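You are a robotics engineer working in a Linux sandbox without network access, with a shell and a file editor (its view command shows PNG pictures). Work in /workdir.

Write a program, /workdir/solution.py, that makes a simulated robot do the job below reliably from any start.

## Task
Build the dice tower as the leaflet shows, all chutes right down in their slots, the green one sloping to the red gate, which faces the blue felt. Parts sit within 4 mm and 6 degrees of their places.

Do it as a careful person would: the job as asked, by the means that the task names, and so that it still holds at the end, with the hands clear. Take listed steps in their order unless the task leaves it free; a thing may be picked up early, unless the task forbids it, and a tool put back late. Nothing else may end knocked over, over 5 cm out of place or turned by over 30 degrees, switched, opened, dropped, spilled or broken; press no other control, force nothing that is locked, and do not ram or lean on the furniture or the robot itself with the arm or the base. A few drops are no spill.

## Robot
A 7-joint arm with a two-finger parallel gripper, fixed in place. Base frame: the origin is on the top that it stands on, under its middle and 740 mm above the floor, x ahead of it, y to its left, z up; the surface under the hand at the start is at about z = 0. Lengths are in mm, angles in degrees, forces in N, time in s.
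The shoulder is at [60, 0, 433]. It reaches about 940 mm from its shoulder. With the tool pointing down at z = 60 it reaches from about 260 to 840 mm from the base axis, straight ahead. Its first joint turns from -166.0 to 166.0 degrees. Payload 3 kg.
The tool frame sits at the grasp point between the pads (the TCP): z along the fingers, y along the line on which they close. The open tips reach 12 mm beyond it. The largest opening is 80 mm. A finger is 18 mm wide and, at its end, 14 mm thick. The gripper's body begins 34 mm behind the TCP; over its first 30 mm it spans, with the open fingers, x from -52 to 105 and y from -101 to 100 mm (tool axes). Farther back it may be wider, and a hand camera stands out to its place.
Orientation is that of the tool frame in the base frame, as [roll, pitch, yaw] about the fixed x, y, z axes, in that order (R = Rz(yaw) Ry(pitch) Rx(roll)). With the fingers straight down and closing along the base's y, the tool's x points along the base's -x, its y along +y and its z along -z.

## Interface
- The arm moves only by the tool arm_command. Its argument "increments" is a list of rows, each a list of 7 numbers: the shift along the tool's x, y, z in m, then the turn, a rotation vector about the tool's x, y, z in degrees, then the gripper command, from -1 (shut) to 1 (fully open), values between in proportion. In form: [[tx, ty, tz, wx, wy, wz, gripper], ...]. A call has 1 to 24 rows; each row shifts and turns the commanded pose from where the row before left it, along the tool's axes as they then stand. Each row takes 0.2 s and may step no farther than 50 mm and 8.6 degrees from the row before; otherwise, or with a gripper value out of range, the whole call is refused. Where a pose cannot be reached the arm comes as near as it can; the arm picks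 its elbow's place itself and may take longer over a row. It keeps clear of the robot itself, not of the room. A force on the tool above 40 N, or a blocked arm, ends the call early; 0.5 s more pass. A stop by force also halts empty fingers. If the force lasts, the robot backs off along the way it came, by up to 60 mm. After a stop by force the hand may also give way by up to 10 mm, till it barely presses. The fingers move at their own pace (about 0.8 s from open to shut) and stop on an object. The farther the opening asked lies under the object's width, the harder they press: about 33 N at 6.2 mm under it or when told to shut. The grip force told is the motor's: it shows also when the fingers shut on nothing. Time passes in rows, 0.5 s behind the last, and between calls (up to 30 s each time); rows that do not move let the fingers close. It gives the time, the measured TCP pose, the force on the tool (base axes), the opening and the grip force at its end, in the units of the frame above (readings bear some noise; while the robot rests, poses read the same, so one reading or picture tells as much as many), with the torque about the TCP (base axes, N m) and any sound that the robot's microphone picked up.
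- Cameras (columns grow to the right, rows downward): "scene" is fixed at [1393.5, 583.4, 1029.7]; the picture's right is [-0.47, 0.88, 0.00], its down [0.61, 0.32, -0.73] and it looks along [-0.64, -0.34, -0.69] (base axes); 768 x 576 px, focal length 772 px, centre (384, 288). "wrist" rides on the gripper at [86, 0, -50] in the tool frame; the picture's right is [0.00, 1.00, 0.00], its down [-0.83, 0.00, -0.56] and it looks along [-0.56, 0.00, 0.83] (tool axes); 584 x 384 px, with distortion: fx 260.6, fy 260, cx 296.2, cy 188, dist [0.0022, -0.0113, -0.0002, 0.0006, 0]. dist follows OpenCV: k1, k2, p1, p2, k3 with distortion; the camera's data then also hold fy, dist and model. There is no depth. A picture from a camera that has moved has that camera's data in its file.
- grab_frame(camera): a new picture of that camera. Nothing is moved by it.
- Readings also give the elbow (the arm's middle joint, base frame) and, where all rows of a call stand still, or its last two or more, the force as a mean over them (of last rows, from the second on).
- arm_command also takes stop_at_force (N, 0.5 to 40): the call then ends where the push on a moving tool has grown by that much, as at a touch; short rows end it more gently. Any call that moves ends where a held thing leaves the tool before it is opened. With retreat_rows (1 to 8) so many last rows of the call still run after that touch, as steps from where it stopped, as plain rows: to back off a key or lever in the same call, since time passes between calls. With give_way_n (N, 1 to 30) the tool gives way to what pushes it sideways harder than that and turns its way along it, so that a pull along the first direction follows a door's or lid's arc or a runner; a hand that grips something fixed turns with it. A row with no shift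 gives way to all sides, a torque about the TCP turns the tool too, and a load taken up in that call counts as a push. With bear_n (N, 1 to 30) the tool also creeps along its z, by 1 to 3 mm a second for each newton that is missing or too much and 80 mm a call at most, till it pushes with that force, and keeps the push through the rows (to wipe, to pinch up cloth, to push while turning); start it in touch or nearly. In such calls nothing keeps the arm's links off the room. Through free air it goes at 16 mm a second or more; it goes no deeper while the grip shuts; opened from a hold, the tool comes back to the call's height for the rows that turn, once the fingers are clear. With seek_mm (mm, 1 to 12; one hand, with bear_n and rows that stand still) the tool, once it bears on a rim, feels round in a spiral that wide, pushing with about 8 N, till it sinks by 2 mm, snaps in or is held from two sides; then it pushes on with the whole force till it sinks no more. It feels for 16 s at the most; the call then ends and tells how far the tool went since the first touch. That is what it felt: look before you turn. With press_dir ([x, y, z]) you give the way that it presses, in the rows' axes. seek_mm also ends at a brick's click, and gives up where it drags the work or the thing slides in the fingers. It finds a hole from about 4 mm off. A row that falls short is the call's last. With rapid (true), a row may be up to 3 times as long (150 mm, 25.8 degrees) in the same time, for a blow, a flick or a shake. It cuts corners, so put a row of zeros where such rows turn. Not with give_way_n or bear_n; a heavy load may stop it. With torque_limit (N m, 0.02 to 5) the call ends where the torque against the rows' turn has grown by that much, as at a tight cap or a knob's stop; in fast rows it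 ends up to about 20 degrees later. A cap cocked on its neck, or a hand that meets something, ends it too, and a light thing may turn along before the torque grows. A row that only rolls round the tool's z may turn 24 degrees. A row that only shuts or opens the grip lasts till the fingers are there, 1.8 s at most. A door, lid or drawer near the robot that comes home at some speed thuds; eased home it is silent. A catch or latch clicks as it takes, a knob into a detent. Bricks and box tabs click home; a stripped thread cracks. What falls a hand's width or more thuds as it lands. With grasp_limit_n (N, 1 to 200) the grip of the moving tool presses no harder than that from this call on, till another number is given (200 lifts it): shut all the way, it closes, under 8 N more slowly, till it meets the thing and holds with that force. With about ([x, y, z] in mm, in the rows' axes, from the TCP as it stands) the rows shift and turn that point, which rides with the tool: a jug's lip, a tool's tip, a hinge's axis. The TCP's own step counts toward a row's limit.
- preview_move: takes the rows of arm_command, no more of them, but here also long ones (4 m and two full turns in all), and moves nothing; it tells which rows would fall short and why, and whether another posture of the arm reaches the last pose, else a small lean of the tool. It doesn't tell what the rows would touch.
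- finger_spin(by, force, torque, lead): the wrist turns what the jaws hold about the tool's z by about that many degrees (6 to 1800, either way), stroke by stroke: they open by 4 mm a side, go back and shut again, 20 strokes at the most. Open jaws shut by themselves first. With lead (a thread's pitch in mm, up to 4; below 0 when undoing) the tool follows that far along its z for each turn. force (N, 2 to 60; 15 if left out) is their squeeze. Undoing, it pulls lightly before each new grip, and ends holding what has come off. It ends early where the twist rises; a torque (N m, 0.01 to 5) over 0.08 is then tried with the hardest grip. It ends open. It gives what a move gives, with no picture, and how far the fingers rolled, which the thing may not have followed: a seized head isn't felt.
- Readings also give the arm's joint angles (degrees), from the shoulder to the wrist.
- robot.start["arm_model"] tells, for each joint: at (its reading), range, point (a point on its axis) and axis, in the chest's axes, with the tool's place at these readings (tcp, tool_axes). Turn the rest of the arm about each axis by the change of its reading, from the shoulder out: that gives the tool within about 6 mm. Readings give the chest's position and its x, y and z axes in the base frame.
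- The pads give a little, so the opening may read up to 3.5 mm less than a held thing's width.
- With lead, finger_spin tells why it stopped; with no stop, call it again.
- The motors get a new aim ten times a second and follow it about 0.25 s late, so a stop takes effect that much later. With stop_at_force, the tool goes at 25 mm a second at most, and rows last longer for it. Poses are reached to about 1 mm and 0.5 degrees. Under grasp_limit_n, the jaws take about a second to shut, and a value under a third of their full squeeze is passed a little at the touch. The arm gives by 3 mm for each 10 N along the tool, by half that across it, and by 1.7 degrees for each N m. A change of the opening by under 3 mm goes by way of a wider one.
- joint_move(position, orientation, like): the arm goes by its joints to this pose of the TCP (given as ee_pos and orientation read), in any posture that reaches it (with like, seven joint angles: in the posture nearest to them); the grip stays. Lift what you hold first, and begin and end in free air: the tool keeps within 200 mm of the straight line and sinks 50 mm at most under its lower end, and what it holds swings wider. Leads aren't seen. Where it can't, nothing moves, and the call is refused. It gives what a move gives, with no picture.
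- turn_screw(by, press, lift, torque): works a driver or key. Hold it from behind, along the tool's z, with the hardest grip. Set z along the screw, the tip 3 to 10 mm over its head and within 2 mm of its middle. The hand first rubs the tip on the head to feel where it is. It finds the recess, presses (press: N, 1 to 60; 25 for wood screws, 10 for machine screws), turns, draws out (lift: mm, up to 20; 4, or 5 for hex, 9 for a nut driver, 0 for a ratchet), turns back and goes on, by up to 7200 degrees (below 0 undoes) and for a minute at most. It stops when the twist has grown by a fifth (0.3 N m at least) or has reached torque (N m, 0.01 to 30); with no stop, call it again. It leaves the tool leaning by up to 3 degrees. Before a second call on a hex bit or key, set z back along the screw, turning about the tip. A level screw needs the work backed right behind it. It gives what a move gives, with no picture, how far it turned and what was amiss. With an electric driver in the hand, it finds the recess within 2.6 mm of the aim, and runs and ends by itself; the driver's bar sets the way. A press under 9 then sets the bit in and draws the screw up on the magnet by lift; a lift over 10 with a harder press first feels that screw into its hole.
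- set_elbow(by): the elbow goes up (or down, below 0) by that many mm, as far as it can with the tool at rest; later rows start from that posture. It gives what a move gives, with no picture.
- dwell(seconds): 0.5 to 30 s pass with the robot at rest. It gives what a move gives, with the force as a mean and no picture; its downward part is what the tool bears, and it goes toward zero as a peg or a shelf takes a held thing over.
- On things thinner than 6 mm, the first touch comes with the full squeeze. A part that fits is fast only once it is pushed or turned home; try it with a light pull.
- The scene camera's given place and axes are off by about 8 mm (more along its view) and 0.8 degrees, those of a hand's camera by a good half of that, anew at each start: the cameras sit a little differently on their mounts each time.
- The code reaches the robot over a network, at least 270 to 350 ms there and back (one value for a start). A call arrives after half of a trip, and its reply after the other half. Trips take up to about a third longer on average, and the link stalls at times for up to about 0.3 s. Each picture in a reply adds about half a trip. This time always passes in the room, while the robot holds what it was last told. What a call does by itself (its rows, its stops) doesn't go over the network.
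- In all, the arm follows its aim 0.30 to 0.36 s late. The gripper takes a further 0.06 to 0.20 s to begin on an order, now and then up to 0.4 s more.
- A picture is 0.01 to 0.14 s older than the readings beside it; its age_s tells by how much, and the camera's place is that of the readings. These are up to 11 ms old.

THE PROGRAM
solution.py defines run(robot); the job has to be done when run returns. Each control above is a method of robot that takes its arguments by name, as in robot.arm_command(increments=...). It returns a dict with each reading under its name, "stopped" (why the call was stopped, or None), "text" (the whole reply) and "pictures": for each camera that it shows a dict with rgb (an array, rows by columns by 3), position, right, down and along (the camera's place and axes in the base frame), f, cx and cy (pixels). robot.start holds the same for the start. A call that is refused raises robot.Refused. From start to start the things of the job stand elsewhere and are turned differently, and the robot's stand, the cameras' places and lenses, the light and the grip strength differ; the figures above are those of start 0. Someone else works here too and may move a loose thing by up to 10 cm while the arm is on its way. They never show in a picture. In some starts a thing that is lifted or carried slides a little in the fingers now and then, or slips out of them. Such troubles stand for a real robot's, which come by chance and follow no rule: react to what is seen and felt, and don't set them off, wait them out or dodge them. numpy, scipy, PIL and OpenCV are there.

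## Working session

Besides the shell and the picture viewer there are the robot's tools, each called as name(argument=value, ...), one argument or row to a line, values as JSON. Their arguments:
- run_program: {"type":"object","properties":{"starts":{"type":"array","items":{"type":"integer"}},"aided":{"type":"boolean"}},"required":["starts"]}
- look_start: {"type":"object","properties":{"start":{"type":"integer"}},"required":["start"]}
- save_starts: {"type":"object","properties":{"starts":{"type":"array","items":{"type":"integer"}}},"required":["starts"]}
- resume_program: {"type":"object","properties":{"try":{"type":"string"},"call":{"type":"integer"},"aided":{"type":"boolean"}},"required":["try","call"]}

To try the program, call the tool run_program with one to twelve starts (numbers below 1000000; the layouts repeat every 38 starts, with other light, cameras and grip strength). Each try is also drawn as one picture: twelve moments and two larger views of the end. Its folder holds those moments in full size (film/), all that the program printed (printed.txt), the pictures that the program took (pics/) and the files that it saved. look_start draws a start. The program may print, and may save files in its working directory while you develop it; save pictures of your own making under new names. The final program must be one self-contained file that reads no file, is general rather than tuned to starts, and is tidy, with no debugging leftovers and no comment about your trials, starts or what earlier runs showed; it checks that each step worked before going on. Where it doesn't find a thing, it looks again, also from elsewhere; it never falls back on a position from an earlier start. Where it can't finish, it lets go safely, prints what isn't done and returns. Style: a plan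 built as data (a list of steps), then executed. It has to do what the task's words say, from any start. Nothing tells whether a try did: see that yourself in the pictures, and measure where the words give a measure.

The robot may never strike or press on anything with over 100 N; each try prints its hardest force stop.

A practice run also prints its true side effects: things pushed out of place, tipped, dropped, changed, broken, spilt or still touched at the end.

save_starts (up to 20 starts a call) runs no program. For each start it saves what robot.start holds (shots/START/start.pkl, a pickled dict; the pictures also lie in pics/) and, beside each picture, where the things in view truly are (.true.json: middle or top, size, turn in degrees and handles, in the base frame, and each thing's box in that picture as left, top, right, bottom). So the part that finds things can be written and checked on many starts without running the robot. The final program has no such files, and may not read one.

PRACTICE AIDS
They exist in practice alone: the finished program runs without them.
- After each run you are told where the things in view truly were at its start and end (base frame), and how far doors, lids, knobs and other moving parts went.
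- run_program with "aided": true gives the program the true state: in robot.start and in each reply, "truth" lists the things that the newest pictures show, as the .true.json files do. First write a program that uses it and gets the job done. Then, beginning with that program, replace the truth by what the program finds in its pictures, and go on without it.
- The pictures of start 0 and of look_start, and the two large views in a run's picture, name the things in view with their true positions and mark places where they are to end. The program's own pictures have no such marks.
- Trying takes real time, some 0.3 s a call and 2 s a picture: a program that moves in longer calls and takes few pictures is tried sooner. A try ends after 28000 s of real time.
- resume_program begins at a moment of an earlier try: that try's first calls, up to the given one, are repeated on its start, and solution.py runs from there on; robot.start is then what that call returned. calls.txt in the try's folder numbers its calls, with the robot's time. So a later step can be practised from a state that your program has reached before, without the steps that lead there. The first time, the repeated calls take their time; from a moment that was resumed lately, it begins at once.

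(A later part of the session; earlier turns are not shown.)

```bash
cd /workdir && cat src/i_*.py
```

```text
# ------------------------------------------------------------------------------ handling parts


class Handler(Room):
    """Takes parts and sets them down."""

    def __init__(self, robot):
        super().__init__(robot)
        self.way_out = []
        self.tried = []         # the grips taken so far, each with the part's name
        self.slots = {}         # the rack slots that plates were taken from
        self.astray = {}        # the parts that do not stand ready, each with the place where it was last seen

    def leave(self):
        """Backs out of a narrow place the way that the hand came."""
        way, self.way_out = self.way_out, []
        if way:
            self.hand.move(*way, mm=8)

    def site(self, fitting):
        return self.tower if fitting.in_tower else np.eye(4)

    def paths(self, fitting, grip, site=None):
        """For each seat, the tool's path from free air to where it lets go."""
        site = self.site(fitting) if site is None else site
        return [[site @ shift(*offset) @ seat @ grip for offset in fitting.approach]
                + [site @ seat @ up(fitting.let_go) @ grip] for seat in fitting.seats]

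    def placings(self, part, fitting, grip, width):
        """For each seat that a grip can serve: its index, and the postures before it as usable_postures gives them."""
        if fitting.grips:
            boxes, fingers = self.boxes([part.name, *self.built]), finger_balls(14)
        else:
            boxes, fingers = self.boxes([part.name]), NO_LOAD
        for index, path in enumerate(self.paths(fitting, grip)):
            if room_at(path, boxes, fingers) < 0:
                continue
            if not fitting.grips:
                path.append(path[-1] @ up(-HOVER))
                if not self.is_clear(finger_points(width + 2, path[-2:]) + 2.7 * Z, part.name):
                    continue
            yield index, *usable_postures(path, boxes, fingers, step=5.0)

    def bring(self, part, fitting):
        """Carries the held part to the handiest seat's approach; returns that seat's index."""
        hand = self.hand
        options = [(worth(ease) - strain - np.linalg.norm(q - hand.q) / 900, index, q)
                   for index, *ways in self.placings(part, fitting, inv(part.pose), hand.opening)
                   for q, ease, strain in zip(*ways)]
        if not options:
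            raise OutOfReach(f"the place for the {part.name} is out of reach")
        _, index, q = max(options, key=lambda option: option[0])
        self.go(q)
        return index

    # ---- taking

    def approaches(self, part, pose, grip):
        """The postures from which a grip can be taken on a part at a pose, as usable_postures gives them."""
        path, opening = [pose @ grip.hover, pose @ grip.pose], jaws_for(grip)
        boxes, fingers = self.boxes([part.name]), finger_balls(opening)[2:]
        if room_at(path, boxes, fingers) < 0 or not self.is_clear(finger_points(opening + 1, path) + 2.7 * Z, part.name):
            return np.zeros((0, 7)), np.zeros(0), np.zeros(0)
        return usable_postures(path + [up(HOVER) @ path[1]] * (part.name in self.astray), boxes, fingers)

    def choose_grip(self, part, grips, fitting):
        """The grip, and the posture before it, that suit both picking and placing and keep the carry short; or None."""
        best, choice = -np.inf, None
        for grip in grips:
            cost = grip.cost + 0.2 * sum(name == part.name and sum(gap(pose, grip.pose)) < 14 for name, pose in self.tried)
            if worth(1.0) - cost < best:
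                continue
            picks, pick_ease, pick_strain = self.approaches(part, part.pose, grip)
            if not len(picks) or worth(pick_ease.max()) - cost < best:
                continue
            for _, places, place_ease, place_strain in self.placings(part, fitting, grip.pose, grip.width):
                value = (worth(np.minimum(pick_ease[:, None], place_ease)) - cost - (pick_strain[:, None] + place_strain) / 2
                         - np.linalg.norm(picks[:, None] - places, axis=2) / 900
                         - np.linalg.norm(picks - self.hand.q, axis=1)[:, None] / 4000).max(1, initial=-np.inf)
                if value.max() > best:
                    best, choice = value.max(), (grip, picks[value.argmax()])
                if best > worth(pick_ease.max()) - cost - 0.15:
                    break
        trace("grip", part.name, choice and untwist(choice[0].pose @ DOWN), choice and choice[0].width, best, choice and choice[1])
        return choice

    def take(self, part, grip, q, pictures):
        """Grips a part and lifts it; a last picture on the way refines what the given ones have shown."""
        hand = self.hand
        self.tried.append((part.name, grip.pose))
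        self.go(q)
        hand.set_jaws(jaws_for(grip))
        pictures = [*pictures, self.picture()]
        doubt = [0.5] * 6 if part.name in self.astray else (0.7, 0.7, 0.1, 0.2, 0.1, 0.5)
        if not (self.measure(part.name, pictures[-1:], doubt, 0.4) and self.measure(part.name, pictures, doubt, 0.4)):
            raise Trouble(f"the {part.name} has moved")
        hover, at = part.pose @ grip.hover, part.pose @ grip.pose
        self.way_out = [hover]
        hand.move(between(hover, at, 0.42), mm=10)
        if not hand.feel(at, force=5, mm=1.5 if part.name in self.astray else 3):
            hand.settle()
        elif hand.pose[2, 3] < at[2, 3] + 3.5:
            trace("touched", (hand.pose - at)[:3, 3])
            hand.move(up(0.5) @ hand.aim)
        else:
            raise Trouble(f"the fingers met something at the {part.name}")
        hand.set_jaws(0)
        trace("closed", hand.opening)
        if abs(hand.opening - grip.width) > 2.5 + grip.width / 30:
            hand.set_jaws(jaws_for(grip))
            raise Trouble(f"the fingers missed the {part.name}")
        slip = untwist(inv(self.picture().tool) @ at)
        trace("in hand", slip)
        if part.name in self.racked:
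            self.racked.remove(part.name)
            self.slots[part.name] = part.pose
        part.pose, part.held = twist(slip * [1, 0, 1, 0, 1, 0]) @ inv(grip.pose), True
        self.way_out = [up(HOVER + 10) @ hand.aim]
        if hand.feel(up(22) @ hand.aim, force=15, mm=4):
            raise Trouble(f"the {part.name} is stuck")
        self.leave()
        self.check_hold(part, self.picture())

    def check_hold(self, part, picture):
        """Makes sure that a part is still held, and measures how it lies in the fingers unless it is seen edge-on."""
        if self.hand.opening < 2:
            raise Trouble(f"the {part.name} has slipped out")
        tool = inv(part.pose)
        if self.hand.opening < 8 or self.measure(part.name, [picture], (1, 1, 1, 0.5, 0.5, 0.5), 0.6, tool[:3, 3]):
            return
        sagged = [shift(*picture.tool[2, :3] * -sag) @ part.pose for sag in range(-12, 22, 4)]
        doubt = np.r_[1.5, 1.5, 1.5, 1 + 2 * np.abs(tool[:3, 1])]
        pose, quality = best_fit([picture], part, sagged, [], [doubt], tool[:3, 3])
        if quality > 0.53:
            part.pose = pose

    # ---- setting down

    def hand_error(self, part, picture):
        """How far the held part is from where the hand was told to have it."""
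        return apply(picture.tool, part.pose[:3, 3]) - apply(self.hand.aim, part.pose[:3, 3])

    def feel_in(self, part, fitting, place, error):
        """Slides the held part into its place; where it catches, backs off and tries again a little to the side.

        It may hang lower in the fingers than it was taken: a stop well inside the mouth counts as the seat,
        and beside an upright slot a touch on the ledge tells a catch from a seat that is met very early.
        """
        hand = self.hand

        def tool(offset, height):
            return shift(*-error) @ place @ shift(*offset) @ up(height) @ inv(part.pose)

        def height_now():
            return (inv(place) @ hand.pose @ part.pose)[2, 3]

        centre = offset = np.zeros(3)
        has_ledge = part.shape is not CROWN and place[2, 2] > 0.9
        lowest, tries, way = np.inf, iter(()), [tool(offset, height_now() - 1.5)]
        while True:
            hand.feel(*way, tool(offset, fitting.let_go or -6), force=fitting.force)
            height = height_now()
            trace("feel", bool(hand.stopped), offset[:2], height, untwist(inv(place) @ hand.pose @ part.pose))
            if height < -4:
                raise Trouble(f"there is nothing under the {part.name}")
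            if height < fitting.mouth - 3:
                return
            if has_ledge:
                beside, has_ledge = Y * np.copysign(8, (place - self.tower)[:3, 3] @ place[:3, 1]), False
                hand.move(tool(offset, height + 25), tool(beside, height + 25), mm=6)
                hand.feel(tool(beside, fitting.mouth - 5), force=fitting.force, mm=2)
                sag = height_now() - fitting.mouth
                trace("ledge", sag)
                part.pose = part.pose @ up(-sag)
                if height - sag < fitting.mouth - 3:
                    way = [tool(beside, fitting.mouth + 4), tool(offset, fitting.mouth + 4)]
                    continue
                height -= sag
                way = [tool(beside, height + 4)]
            else:
                way = [tool(offset, height + 4)]
            if height < lowest - 4:
                lowest, centre, tries = height, offset, iter(fitting.play[int(height < fitting.mouth + 12)])
            step = next(tries, None)
            if step is None:
                raise Trouble(f"the {part.name} does not go in")
            offset = centre + step
            way.append(tool(offset, height + 4))

    def release(self, part, place, way_out):
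        self.hand.set_jaws(self.hand.opening + 10)
        part.pose, part.held = place, False
        self.way_out = [way_out]

    def free_places(self, part, stances, turns):
        """Poses in which a part would rest on a clear spot of the table or of a tray, the handiest first."""
        table, boxes = self.table_frame(), self.boxes([part.name, *TRAYS]) + STAND
        length = apply(inv(table), self.things[TRAYS[1]].pose[:3, 3])[0]
        spots = apply(table, grid(np.arange(-90, length + 91, 45), np.arange(-90, 181, 45), 0))
        for spot in sorted(spots, key=lambda spot: abs(np.hypot(*(spot - SHOULDER)[:2]) - 470)):
            for (index, stance), turn in itertools.product(enumerate(stances), turns):
                half = np.abs(stance[:3, :3]) @ part.shape.half
                ground = shift(*spot[:2], self.ground(spot)) @ rz(heading(SHOULDER - spot) + turn)
                area = apply(ground, grid(*(span(size + 12, int(size / 2) + 8) for size in half[:2]), 2))
                if (apply(inv(table), area)[:, 1].min() > -130 and self.is_clear(area, part.name)
                        and box_clearance(np.pad(area, ((0, 0), (0, 1)))[None], boxes)[0] > 0):
                    yield index, ground @ up(half[2]) @ stance @ shift(*-part.shape.middle)

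    def resting(self, part, stances, turns, next_grips):
        """A fitting for free places, at which one of the next grips (a list for each stance) can be taken with ease."""
        seats = (pose for index, pose in self.free_places(part, stances, turns)
                 if any(self.approaches(part, pose, grip)[1].max(initial=0) > 0.4 for grip in next_grips[index]))
        return Fitting(part.name, list(itertools.islice(seats, 32)), (), [Z * HOVER, Z * 14], 3)

    def parking(self, part):
        """A fitting for the empty slots that a plate can stand in."""
        slots = [slot for name, slot in self.slots.items() if RACKS[name][:2] == RACKS.get(part.name, ())[:2]]
        if part.shape is SIDE_WALL:
            slots += [self.tower @ rz(side) @ shift(0, WALL_OFFSET) for side in (0, 90, 180, 270)]
        seats = [slot @ rz(turn) for slot in slots for turn in (0, 180)
                 if all(gap(slot, self.things[name].pose)[0] > 10 for name in self.built)]
        depth = 17.6 if part.name in SIDE_WALLS + END_WALLS else 9.6
        return Fitting(part.name, seats, (), [Z * (depth + 38), Z * (depth + 8)], 4, False, depth, WALL_PLAY)

    def berths(self, part):
        """Fittings for the places where a part may be set down, the best first.

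        At last it may be laid down, but only so that it can be taken to one of the other places from there.
        """
        fitting = FITTINGS[part.name]
        if part.name in SIDE_WALLS + END_WALLS:
            upright = [fitting._replace(grips=(), let_go=0.0)] * (part.name in self.astray) + [self.parking(part)]
        else:
            upright = [self.parking(part), self.resting(part, [np.eye(4)], range(0, 360, 45), [fitting.grips[:8]])]
        yield from upright
        stances = lying(part.shape)
        righting = [[grip for grip in any_grips(part.shape, stance) if grip.pose[2, 2] < -0.45 and any(
            ease.max(initial=0) > 0.3 for berth in upright for _, _, ease, _ in self.placings(part, berth, grip.pose, grip.width))]
            for stance in stances]
        yield self.resting(part, stances, range(0, 360, 45), righting)

    def put_down(self, part, berths):
        """Sets the held part down at the first of some berths that the arm can reach with it."""
        hand = self.hand
        for berth in berths:
            with contextlib.suppress(OutOfReach):
                index = self.bring(part, berth)
                break
        else:
            raise OutOfReach(f"there is nowhere to put the {part.name}")
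        self.check_hold(part, self.picture())
        path, place = self.paths(berth, inv(part.pose))[index], self.site(berth) @ berth.seats[index]
        trace("put down", berth.in_tower, berth.mouth, place[:3, 3], place[2, :3])
        self.way_out = path[-3::-1]
        if hand.feel(*path[:-1], force=5, mm=2.5):
            hand.move(up(4) @ hand.aim)
        if berth.mouth:
            self.feel_in(part, berth, place, self.hand_error(part, self.picture()))
        elif not hand.feel(up(-10) @ path[-1], force=berth.force, mm=0.8):
            raise Trouble(f"there is nothing under the {part.name}")
        self.release(part, place, hand.aim @ up(-HOVER))
        self.astray[part.name] = apply(place, part.shape.middle)
        if place[2, 2] > 0.9:
            del self.astray[part.name]
        if berth.in_tower:
            self.built.append(part.name)
        self.leave()

    def rescue(self, part):
        """Finds a part that is astray and handles it once, so that it stands ready or is a turn nearer to that."""
        berths, fitting = self.berths(part), FITTINGS[part.name]
        if not part.held:
            pictures = self.seek(part, self.astray[part.name])
            if part.pose[2, 2] > np.cos(np.radians(2.5)) and self.choose_grip(part, fitting.grips, fitting):
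                del self.astray[part.name]
                return
            grips = any_grips(part.shape, part.pose)
            for berth in berths:
                choice = self.choose_grip(part, grips, berth)
                if choice:
                    break
            else:
                raise OutOfReach(f"there is no grip on the {part.name} as it lies")
            berths = itertools.chain([berth], berths)
            self.take(part, *choice, pictures)
        self.put_down(part, berths)
```

```bash
cd /workdir && cat src/j_*.py src/k_*.py src/h_*.py
```

```text
# ---------------------------------------------------------------------------------- building

RIM_GRIPS = [(shift(x, y, 26) @ rz(yaw + turn) @ DOWN, x / 600)
             for x, y, yaw in ((15, 47, 0), (15, -47, 0), (60, 47, 0), (60, -47, 0), (102, 0, 90)) for turn in (0, 180)]
# Moves of the base with their costs; those that leave it within 45 mm and 27 degrees of its place come first.
BASE_MOVES = sorted(((np.hypot(x, y) / 500 + abs(turn) / 300 + 0.15 * (np.hypot(x, y) > 45 or abs(turn) > 27),
                      shift(x, y) @ rz(turn))
                     for x, y, turn in grid(span(60, 7), span(60, 7), (0, 13, -13, 26, -26, 40, -40, 55, -55, 70, -70))),
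                    key=lambda option: option[0])


class Builder(Handler):
    """Puts the parts into the tower."""

    # ---- making room

    def reach_of(self, fittings, base):
        """How easily the arm gets to the hardest of some parts' places, with the base at a pose."""
        boxes, least = self.boxes(["base", *self.built, *(fitting.part for fitting in fittings)]), 1.0
        for fitting in fittings:
            best = 0.0
            for path in self.paths(fitting, fitting.grips[0].pose, base @ TOWER):
                if best < least:
                    best = usable_postures([path[0], path[-1]], boxes, finger_balls(14), 8.0)[1].max(initial=best)
            least = min(least, best)
        return least

    def base_fits(self, target):
        """Whether the base can slide to a pose without touching anything or nearing the table's front edge."""
        base, table = self.things["base"].pose, inv(self.table_frame())
        rim = np.array([apply(between(base, target, share), border(105, 50, 8, 9).tolist() + grid(
            (-105, 105), (-50, 50), 8).tolist()) for share in np.linspace(0, 1, 7)])
        room = box_clearance(np.pad(rim, ((0, 0), (0, 0), (0, 1))), self.boxes(["base", *self.built]) + STAND)
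        return room.min() >= min(room[0], 12) and (table @ target)[1, 3] >= min((table @ base)[1, 3] - 5, -40)

    def base_grip(self, target):
        """A grip on the rim of the base's felt tray that can slide it to a pose: the tool's path and first posture."""
        base, best, choice = self.things["base"].pose, -np.inf, None
        for grip, cost in RIM_GRIPS:
            slide = [between(base, target, share) @ grip for share in np.linspace(0, 1, 4)]
            path = [up(50) @ slide[0], *slide, up(50) @ slide[-1]]
            value, _, q = best_posture([path], self.boxes(["base", *self.built]), self.hand.q, finger_balls(24), 8.0)
            if value - cost > best and rate(q[None], path[:2], self.boxes(["base"]), finger_balls(24))[0] > 0:
                best, choice = value - cost, (grip, q)
        return choice

    def slide_base(self, target, grip, q):
        """Takes the base by its rim and slides it on the table."""
        hand, base = self.hand, self.things["base"]
        self.go(q)
        hand.set_jaws(24)
        if not self.confirm_base(self.picture()):
            self.locate("base")
            raise Trouble("the base has moved")
        self.way_out = [up(50) @ base.pose @ grip]
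        hand.move(up(25) @ base.pose @ grip, mm=10)
        if hand.feel(base.pose @ grip, force=8, mm=3):
            raise Trouble("the fingers met something at the base")
        hand.set_jaws(0)
        trace("closed on rim", hand.opening)
        if abs(hand.opening - 5.5) < 2.5:
            hand.feel(*(between(base.pose, target, share) @ grip for share in np.linspace(0, 1, 6)[1:]), force=20, mm=3)
            self.set_pose("base", level(hand.aim @ inv(grip)))
        hand.set_jaws(24)
        self.way_out = [up(50) @ hand.aim]
        self.leave()
        if not self.measure("base", [self.picture()], (3, 3, 0, 0, 0, 2), 0.5):
            self.locate("base")

    def make_room(self, fittings):
        """Turns and shifts the base, as little as will do, if the arm cannot get at the places of these parts."""
        for _ in range(3):
            base = self.things["base"].pose
            now = self.reach_of(fittings, base)
            trace("reach", now)
            if now > 0.4:
                return
            best, choice = now + 0.1, None
            for cost, move in BASE_MOVES:
                if 0.7 - cost < best:
                    break
                if self.base_fits(base @ move):
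                    ease = self.reach_of(fittings, base @ move)
                    grip = self.base_grip(base @ move) if min(ease, 0.7) - cost > best else None
                    if grip:
                        best, choice = min(ease, 0.7) - cost, (base @ move, *grip)
            if choice is None:
                break
            trace("slide base", untwist(inv(base) @ choice[0]), best)
            self.slide_base(*choice)
        if self.reach_of(fittings, self.things["base"].pose) <= 0:
            raise Trouble("the arm cannot get at the tower")

    # ---- picking

    def view_plate(self, part):
        """Measures a plate where it stands, and which way round; returns the picture if it is there."""
        height = part.shape.middle[2] * 2
        yaw = heading(part.pose[:3, 0])
        picture = self.look(apply(part.pose, (0, 0, height * 0.62)),
                            [yaw + turn for turn in (55, 125, -55, -125, 80, -100, 100, -80)],
                            (42, 52), (190, 230) if height > 100 else (140, 180), part)
        poses = [part.pose @ rz(turn) for turn in (0, 180)[:1 + (part.shape is SIDE_WALL)]]
        pose, quality = best_fit([picture], part, poses, self.known([part.name]), [(4, 3, 0.1, 0.2, 0.1, 1.2)])
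        if quality < 0.45:
            return None
        part.pose = pose
        return picture

    def view_crown(self, crown):
        centre = apply(crown.pose, crown.shape.middle)
        picture = self.look(centre, outward(centre, 0, 40, -40, 80, -80, 120, -120, 180), (70, 58, 45), (160, 200, 260), crown)
        return picture if self.measure("crown", [picture], (2.5, 2.5, 0.3, 0, 0, 2), 0.45) else None

    def find(self, part):
        """Returns a close picture of a part where it waits, or None; looks further round if it has been moved."""
        if part.shape is not CROWN:
            picture = self.view_plate(part)
            if picture is None and part.name in self.racked:
                self.locate(RACKS[part.name][0])
                picture = self.view_plate(part)
            return picture
        picture = self.view_crown(part) if part.pose is not None else None
        for name in ("crown", "wall tray", "base", "chute tray"):
            pose = self.things[name].pose
            if picture is None and pose is not None and self.spot_crown(self.overview(pose[:3, 3]), pose[:3, 3], 300):
                picture = self.view_crown(part)
        return picture

    def pick(self, part, fitting):
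        """Takes a part from where it stands ready; if it is not there or cannot be taken, it counts as astray."""
        picture = None
        with contextlib.suppress(OutOfReach):
            picture = self.find(part)
        choice = picture and self.choose_grip(part, fitting.grips, fitting)
        if choice:
            self.take(part, *choice, [picture])
            return
        self.astray[part.name] = (self.tower if part.pose is None else part.pose)[:3, 3]
        self.make_room([fitting])
        raise Trouble(f"the {part.name} does not stand ready")

    # ---- placing

    def aim_at(self, part, fitting, seat, picture):
        """Where a picture from the hand shows the seat to be, or None if the tower has moved."""
        self.check_hold(part, picture)
        seen = self.confirm_base(picture)
        place = self.tower @ seat
        offsets = []
        for name in fitting.guides:
            wall = self.things[name]
            seen |= self.measure(name, [picture], (0.4, 0.4, 0.1, 0.8, 0.2, 0.5), 0.55, (0, 0, TAB))
            offsets.append(apply(wall.pose, Z * (seat @ shift(*part.shape.middle))[2, 3]))
            trace("wall", name, untwist(inv(self.tower) @ wall.pose)[[0, 1, 5]], apply(inv(self.tower), offsets[-1]))
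        if not seen:
            return None
        if offsets:
            middle = apply(inv(self.tower), np.mean(offsets[:2], 0))
            if len(offsets) > 2:
                middle[0] = apply(inv(self.tower), np.mean(offsets[2:], 0))[0]
            place = self.tower @ shift(*middle[:2]) @ seat
        return place

    def carry(self, part, fitting):
        """Brings the held part to the mouth of its seat; returns the seat and the hand's error there."""
        hand = self.hand
        for _ in range(3):
            seat = fitting.seats[self.bring(part, fitting)]
            place = self.aim_at(part, fitting, seat, self.picture())
            if place is not None:
                way = [shift(*self.tower[:3, :3] @ offset) @ place @ inv(part.pose) for offset in fitting.approach]
                self.way_out = way[1::-1]
                if hand.feel(way[1], force=5, mm=4):
                    raise Trouble(f"the {part.name} met something on its way")
                if hand.feel(way[2], force=5, mm=2.5):
                    hand.move(shift(*4 * place[:3, 2]) @ hand.aim)
                hand.rest()
                picture = self.picture()
                place = self.aim_at(part, fitting, seat, picture)
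                if place is not None:
                    return place, self.hand_error(part, picture)
                self.leave()
            self.locate("base")
        raise Trouble("the base does not stay in its place")

    def press(self, part, fitting, turn, along):
        """Presses on a plate's top edge, so far from its middle, with the shut fingertips; tells how high it stands."""
        hand = self.hand
        grip = part.pose @ frame(turn, part.shape.middle * 2 + along * X - turn @ fingertip(turn)) @ frame(turn.T)
        over = [grip @ up(height) @ frame(turn) for height in (22, 6, -6, 50)]
        rise = (inv(part.pose) @ over[0])[2, 3] - (inv(part.pose) @ hand.aim)[2, 3]
        hand.move(shift(*rise * part.pose[:3, 2]) @ hand.aim, over[0], mm=6)
        self.way_out = over[3:]
        hand.set_jaws(0)
        if not hand.feel(over[1], force=fitting.force, mm=2.5):
            hand.feel(over[2], force=fitting.force)
        trace("press", along, (inv(grip) @ hand.pose)[2, 3])
        return (inv(grip) @ hand.pose)[2, 3]

    def press_home(self, part, fitting):
        """Presses a plate down till the depth of the touch shows that it is home; if it is cocked, on either end."""
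        if abs((inv(part.pose) @ self.hand.aim)[1, 1]) < 0.9:
            paths = [[part.pose @ up(height) @ grip.pose for height in (75, 35)] for grip in fitting.grips]
            _, _, q = best_posture(paths, self.boxes([part.name]), self.hand.q, NO_LOAD)
            if q is not None:
                self.go(q)
        turn = (inv(part.pose) @ self.hand.aim)[:3, :3]
        height = self.press(part, fitting, turn, 0)
        if height > 3:
            for along in (14, -14, 14, 0):
                height = self.press(part, fitting, turn, along)
        if height < -4:
            self.built.remove(part.name)
            self.astray[part.name], part.pose = part.pose[:3, 3], None
            raise Trouble(f"the {part.name} is gone from its place")
        if height > 3:
            raise Trouble(f"the {part.name} is not home")
        self.leave()
        self.measure(part.name, [self.picture()], (0.5, 0.5, 1, 1, 0.5, 0.5), 0.4)

    def check_crown(self, crown):
        """Sees that the crown sits right down on the walls."""
        self.leave()
        seat = crown.pose
        seen = self.measure(crown.name, [self.picture()], (1, 1, 4, 2, 2, 1), 0.4)
        distance, angle = gap(seat, crown.pose)
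        trace("crown", seen, distance, angle)
        if not seen or distance > 4 or angle > 4:
            self.built.remove(crown.name)
            self.astray[crown.name] = seat[:3, 3]
            raise Trouble("the crown does not sit")

    def install(self, name):
        part, fitting = self.things[name], FITTINGS[name]
        for _ in range(3):
            if name in self.astray:
                self.rescue(part)
        if name in self.astray:
            raise Trouble(f"the {name} cannot be stood up")
        if name not in self.built:
            if not part.held:
                self.pick(part, fitting)
            place, error = self.carry(part, fitting)
            self.feel_in(part, fitting, place, error)
            self.release(part, place, shift(*75 * place[:3, 2]) @ self.hand.aim)
            self.built.append(name)
        if part.shape is CROWN:
            self.check_crown(part)
        else:
            self.press_home(part, fitting)

    # ---- when something has gone wrong

    def recover(self, afresh):
        """Gets the hand into free air and notes a lost part; for a fresh start, a held one is set down."""
        self.hand.rest()
        part = self.in_hand()
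        if part and self.hand.opening < 2:
            self.astray[part.name] = apply(self.hand.pose @ part.pose, part.shape.middle)
            part.pose, part.held = None, False
        self.leave()
        if afresh and self.in_hand():
            self.put_down(part, self.berths(part))

    def stand_down(self):
        """Leaves the hand empty and clear of the work."""
        hand = self.hand
        try:
            self.recover(afresh=True)
        except Trouble:
            if self.in_hand():
                hand.feel(up(-hand.aim[2, 3]) @ hand.aim, force=4, mm=3)
                hand.set_jaws(hand.opening + 20)
        hand.move(up(60) @ hand.aim)


# ------------------------------------------------------------------------------------ the plan

Step = namedtuple("Step", "title action arguments")

ATTEMPTS = 7
CHUTES = [FITTINGS[name] for name in ("green chute", "first yellow chute", "second yellow chute")]

PLAN = [
    Step("find the kit", Builder.survey, ()),
    Step("measure the camera's mount", Builder.calibrate_camera, ()),
    Step("set the base to hand", Builder.make_room, (CHUTES,)),
    Step("stand the first side wall", Builder.install, ("first side wall",)),
    Step("stand the second side wall", Builder.install, ("second side wall",)),
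    Step("keep the base to hand", Builder.make_room, (CHUTES,)),
    Step("slide in the green chute", Builder.install, ("green chute",)),
    Step("slide in the middle chute", Builder.install, ("first yellow chute",)),
    Step("slide in the top chute", Builder.install, ("second yellow chute",)),
    Step("stand the red gate wall", Builder.install, ("red wall",)),
    Step("stand the blue wall", Builder.install, ("blue wall",)),
    Step("put on the crown", Builder.install, ("crown",)),
]


def carry_out(builder, step):
    """Tries a step till it works, a few times at the most; tells whether it did."""
    for attempt in range(ATTEMPTS):
        try:
            if attempt:
                builder.recover(afresh=attempt % 2 == 0)
            step.action(builder, *step.arguments)
            return True
        except Trouble as trouble:
            print(f"Trying to {step.title}: {trouble}.")
    return False


def run(robot):
    builder = Builder(robot)
    for index, step in enumerate(PLAN):
        if not carry_out(builder, step):
            carry_out(builder, Step("stand down", Builder.stand_down, ()))
            print("Not done: " + ", ".join(left.title for left in PLAN[index:]) + ".")
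            return
    print("The dice tower is built.")

# ------------------------------------------------------------------------- grips and fittings

# A way to hold a part: the tool's pose in the part's frame, the pose that the tool comes from,
# the width between the pads, and how awkward it is.
Grip = namedtuple("Grip", "pose hover width cost")

# How a part goes into its place. Into a slot it always goes along its own -z.
#   seats:    the poses that it may end in
#   grips:    the usual ways to hold it, which suit the tower; none where it is set down as it happens to be held
#   approach: offsets from the seat that lead up to it
#   force:    the push that counts as a touch
#   in_tower: whether seats and offsets are given in the tower's frame, rather than the robot's
#   mouth:    the least height over the seat at which it can catch; 0 where it only has to be set down
#   play:     sideways offsets to try in turn where it catches: well outside the mouth, and at it
#   let_go:   how far short of the seat the fingers have to let go of it
#   guides:   parts of the tower that it has to pass through or over
Fitting = namedtuple("Fitting", "part seats grips approach force in_tower mouth play let_go guides",
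                     defaults=(False, 0.0, (), 0.0, ()))

SIDE_WALLS = ("first side wall", "second side wall")
END_WALLS = ("red wall", "blue wall")
HOVER = 45.0


def search_pattern(pitch, doubt, reach):
    """Offsets on a grid within an ellipse, the likeliest first."""
    offsets = grid(np.arange(-12, 13) * pitch, np.arange(-12, 13) * pitch, 0)
    offsets = offsets[np.linalg.norm(offsets[:, :2] / reach, axis=1) <= 1]
    return offsets[np.argsort(np.log1p((offsets[:, :2] / doubt) ** 2).sum(1), kind="stable")[1:]]


WALL_PLAY = (search_pattern(1.2, (2.4, 0.9), (14.5, 2.7)),) * 2
CHUTE_PLAY = search_pattern(1.0, (4, 0.7), (9, 1.3)), search_pattern(1.0, (0.5, 2), (1.3, 3.2))
CROWN_PLAY = (search_pattern(2.0, (9, 9), (5, 5)),) * 2


def fingertip(turn):
    """The lowest point of the shut fingers in the tool's frame, for a tool that is turned like this."""
    lean = turn[2, 0]
    return np.array([-9 * np.sign(lean) * (abs(lean) > 0.1), 0, 12])


def jaws_for(grip):
    return min(80, grip.width + 9) if grip.width > 20 else 34


def finger_points(opening, path):
    """Points that fill the room which the fingers sweep along a straight path of the tool."""
    one = np.concatenate([grid(span(9, 5), opening / 2 + max(0, -z - 8) * 0.5 + np.linspace(0, 14, 4), z)
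                          for z in (12, 8, 3, -2, -7, -13, -20, -28)])
    return np.concatenate([apply(between(*path, share), np.r_[one, one * [1, -1, 1]])
                           for share in (0, 0.3, 0.55, 0.75, 0.9, 1)])


def from_above(pose, width, cost):
    return Grip(pose, up(HOVER) @ pose, width, cost)


def edge_grips(part, depth, steepest):
    """Grips on a plate's top edge, upright or tilted in its plane, with the fingertips so far down as the palm allows."""
    shape, grips = SHAPES[part], []
    for tilt, turn in itertools.product(sorted(range(-steepest, steepest + 1, 10), key=abs), (0, 180)):
        pose = rz(turn) @ ry(tilt) @ DOWN
        sunk = min(depth + apply(pose, fingertip(pose))[2], (28 - shape.half[0] * abs(pose[2, 0])) / abs(pose[2, 2]))
        grips.append(from_above(up(shape.middle[2] * 2 - sunk) @ pose, 5, abs(tilt) / 100))
    return grips


def pinches(shape):
    """Where the fingers can hold a part: frames whose y is the closing line, each with the width along that."""
    if shape is CROWN:
        one_side = [(shift(x, 33.2, 17), 11) for x in (0, -15, 15)] + [(shift(0, 33, 15) @ rx(90), 30)]
        return [(rz(side) @ pinch, width) for side in (0, 90, 180, 270) for pinch, width in one_side]
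    width, height = 2 * shape.half[0], 2 * shape.middle[2]
    heights = (57, 101, 146) if height > 100 else (height - 20, height - 8)
    found = [(up(z) @ rz(90), width + 0.9) for z in heights]
    found += [(shift(x, 0, z), 5) for x in (0, 15 - width / 2, width / 2 - 15) for z in (10, *heights[-2:])]
    return found + [(shift(x, 0, height / 2) @ rx(90), height + 0.9) for x in (0, -16, 16) if height < 100]


def any_grips(shape, pose):
    """All grips from above on a part that lies at a pose: deep ones, and such with the very tips, for a flat plate."""
    grips, body = [], [(shift(*shape.middle), shape.half)]
    for (pinch, width), turn in itertools.product(pinches(shape), (0, 180)):
        for roll in np.arange(0, 360, 7.5 if width > 20 else 15):
            tool = pinch @ rz(turn) @ ry(roll)
            lean = pose @ tool
            if lean[2, 2] > -0.45 or abs(lean[2, 1]) > 0.75:
                continue
            cost = np.linalg.norm(pinch[:3, 3] - shape.middle) / 400
            pads = [(4 * Z, cost), (fingertip(lean) + 3 * unit(lean[2, :3] * [1, 0, 1]), cost + 0.1)]
            for pad, cost in pads[:1 + (width > 20)]:
                at = tool @ shift(*-pad)
                grip = Grip(at, at @ up(-HOVER), width, cost)
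                if (box_clearance(place_balls((at[None, :3, :3], at[None, :3, 3]), BALLS.tool), body)[0] > 3
                        and not shape.contains(finger_points(jaws_for(grip), (grip.hover, at))).any()):
                    grips.append(grip)
    return sorted(grips, key=lambda grip: grip.cost)


def wall_fitting(part, side, let_go=0.0):
    """A wall on the side of the tower that faces so many degrees from the felt; end walls come in from the side."""
    out, is_end = rz(side)[:3, 0], part in END_WALLS
    seats = [shift(*out * WALL_OFFSET) @ rz(turn) for turn in ((90, -90) if is_end else (0,))]
    grips = edge_grips(part, 7 + let_go if let_go else 36, 30 if is_end else 40)
    approach = [out * 25 * is_end + Z * (TAB + 38), Z * (TAB + 34), Z * (TAB + 5)]
    return Fitting(part, seats, grips, approach, 7, True, TAB + 0.3, WALL_PLAY, let_go)


def chute_fitting(part, slot, nose):
    depth = (28 - SLOTS[slot][2] * SLOTS[slot][0]) * np.sqrt(2) + SLOT_WIDTH / 2
    seats = [up(1.3) @ slot_frame(slot) @ rz(turn) @ up(-nose) for turn in (0, 180)]
    grips = edge_grips(part, 25, 20 if slot == "top" else 0)
    approach = [seats[0][:3, 2] * (nose + depth + out) for out in (50, 22, 6)]
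    return Fitting(part, seats, grips, approach, 4, True, depth - 10, CHUTE_PLAY, guides=SIDE_WALLS)


def crown_fitting():
    seats = [up(WALL_HEIGHT - SKIRT) @ rz(turn) for turn in (0, 90, 180, 270)]
    grips = [from_above(up(height) @ rz(side) @ shift(0, 33.2) @ rz(turn) @ ry(tilt) @ DOWN, 11,
                        abs(tilt) / 150 + (height > 20) / 10)
             for height, tilts in ((19.5, (0, 15, -15, 30, -30)), (25.5, (15, -15, 30, -30, 42, -42)))
             for tilt in tilts for side in (0, 90, 180, 270) for turn in (0, 180)]
    approach = [Z * (SKIRT + height) for height in (35, 20, 6)]
    return Fitting("crown", seats, grips, approach, 5, True, SKIRT - 1, CROWN_PLAY, guides=SIDE_WALLS + END_WALLS)


FITTINGS = {fitting.part: fitting for fitting in (
    wall_fitting("first side wall", 90), wall_fitting("second side wall", -90),
    chute_fitting("green chute", "low", 34), chute_fitting("first yellow chute", "middle", 14),
    chute_fitting("second yellow chute", "top", 14),
    wall_fitting("red wall", 0), wall_fitting("blue wall", 180, let_go=13), crown_fitting())}
```

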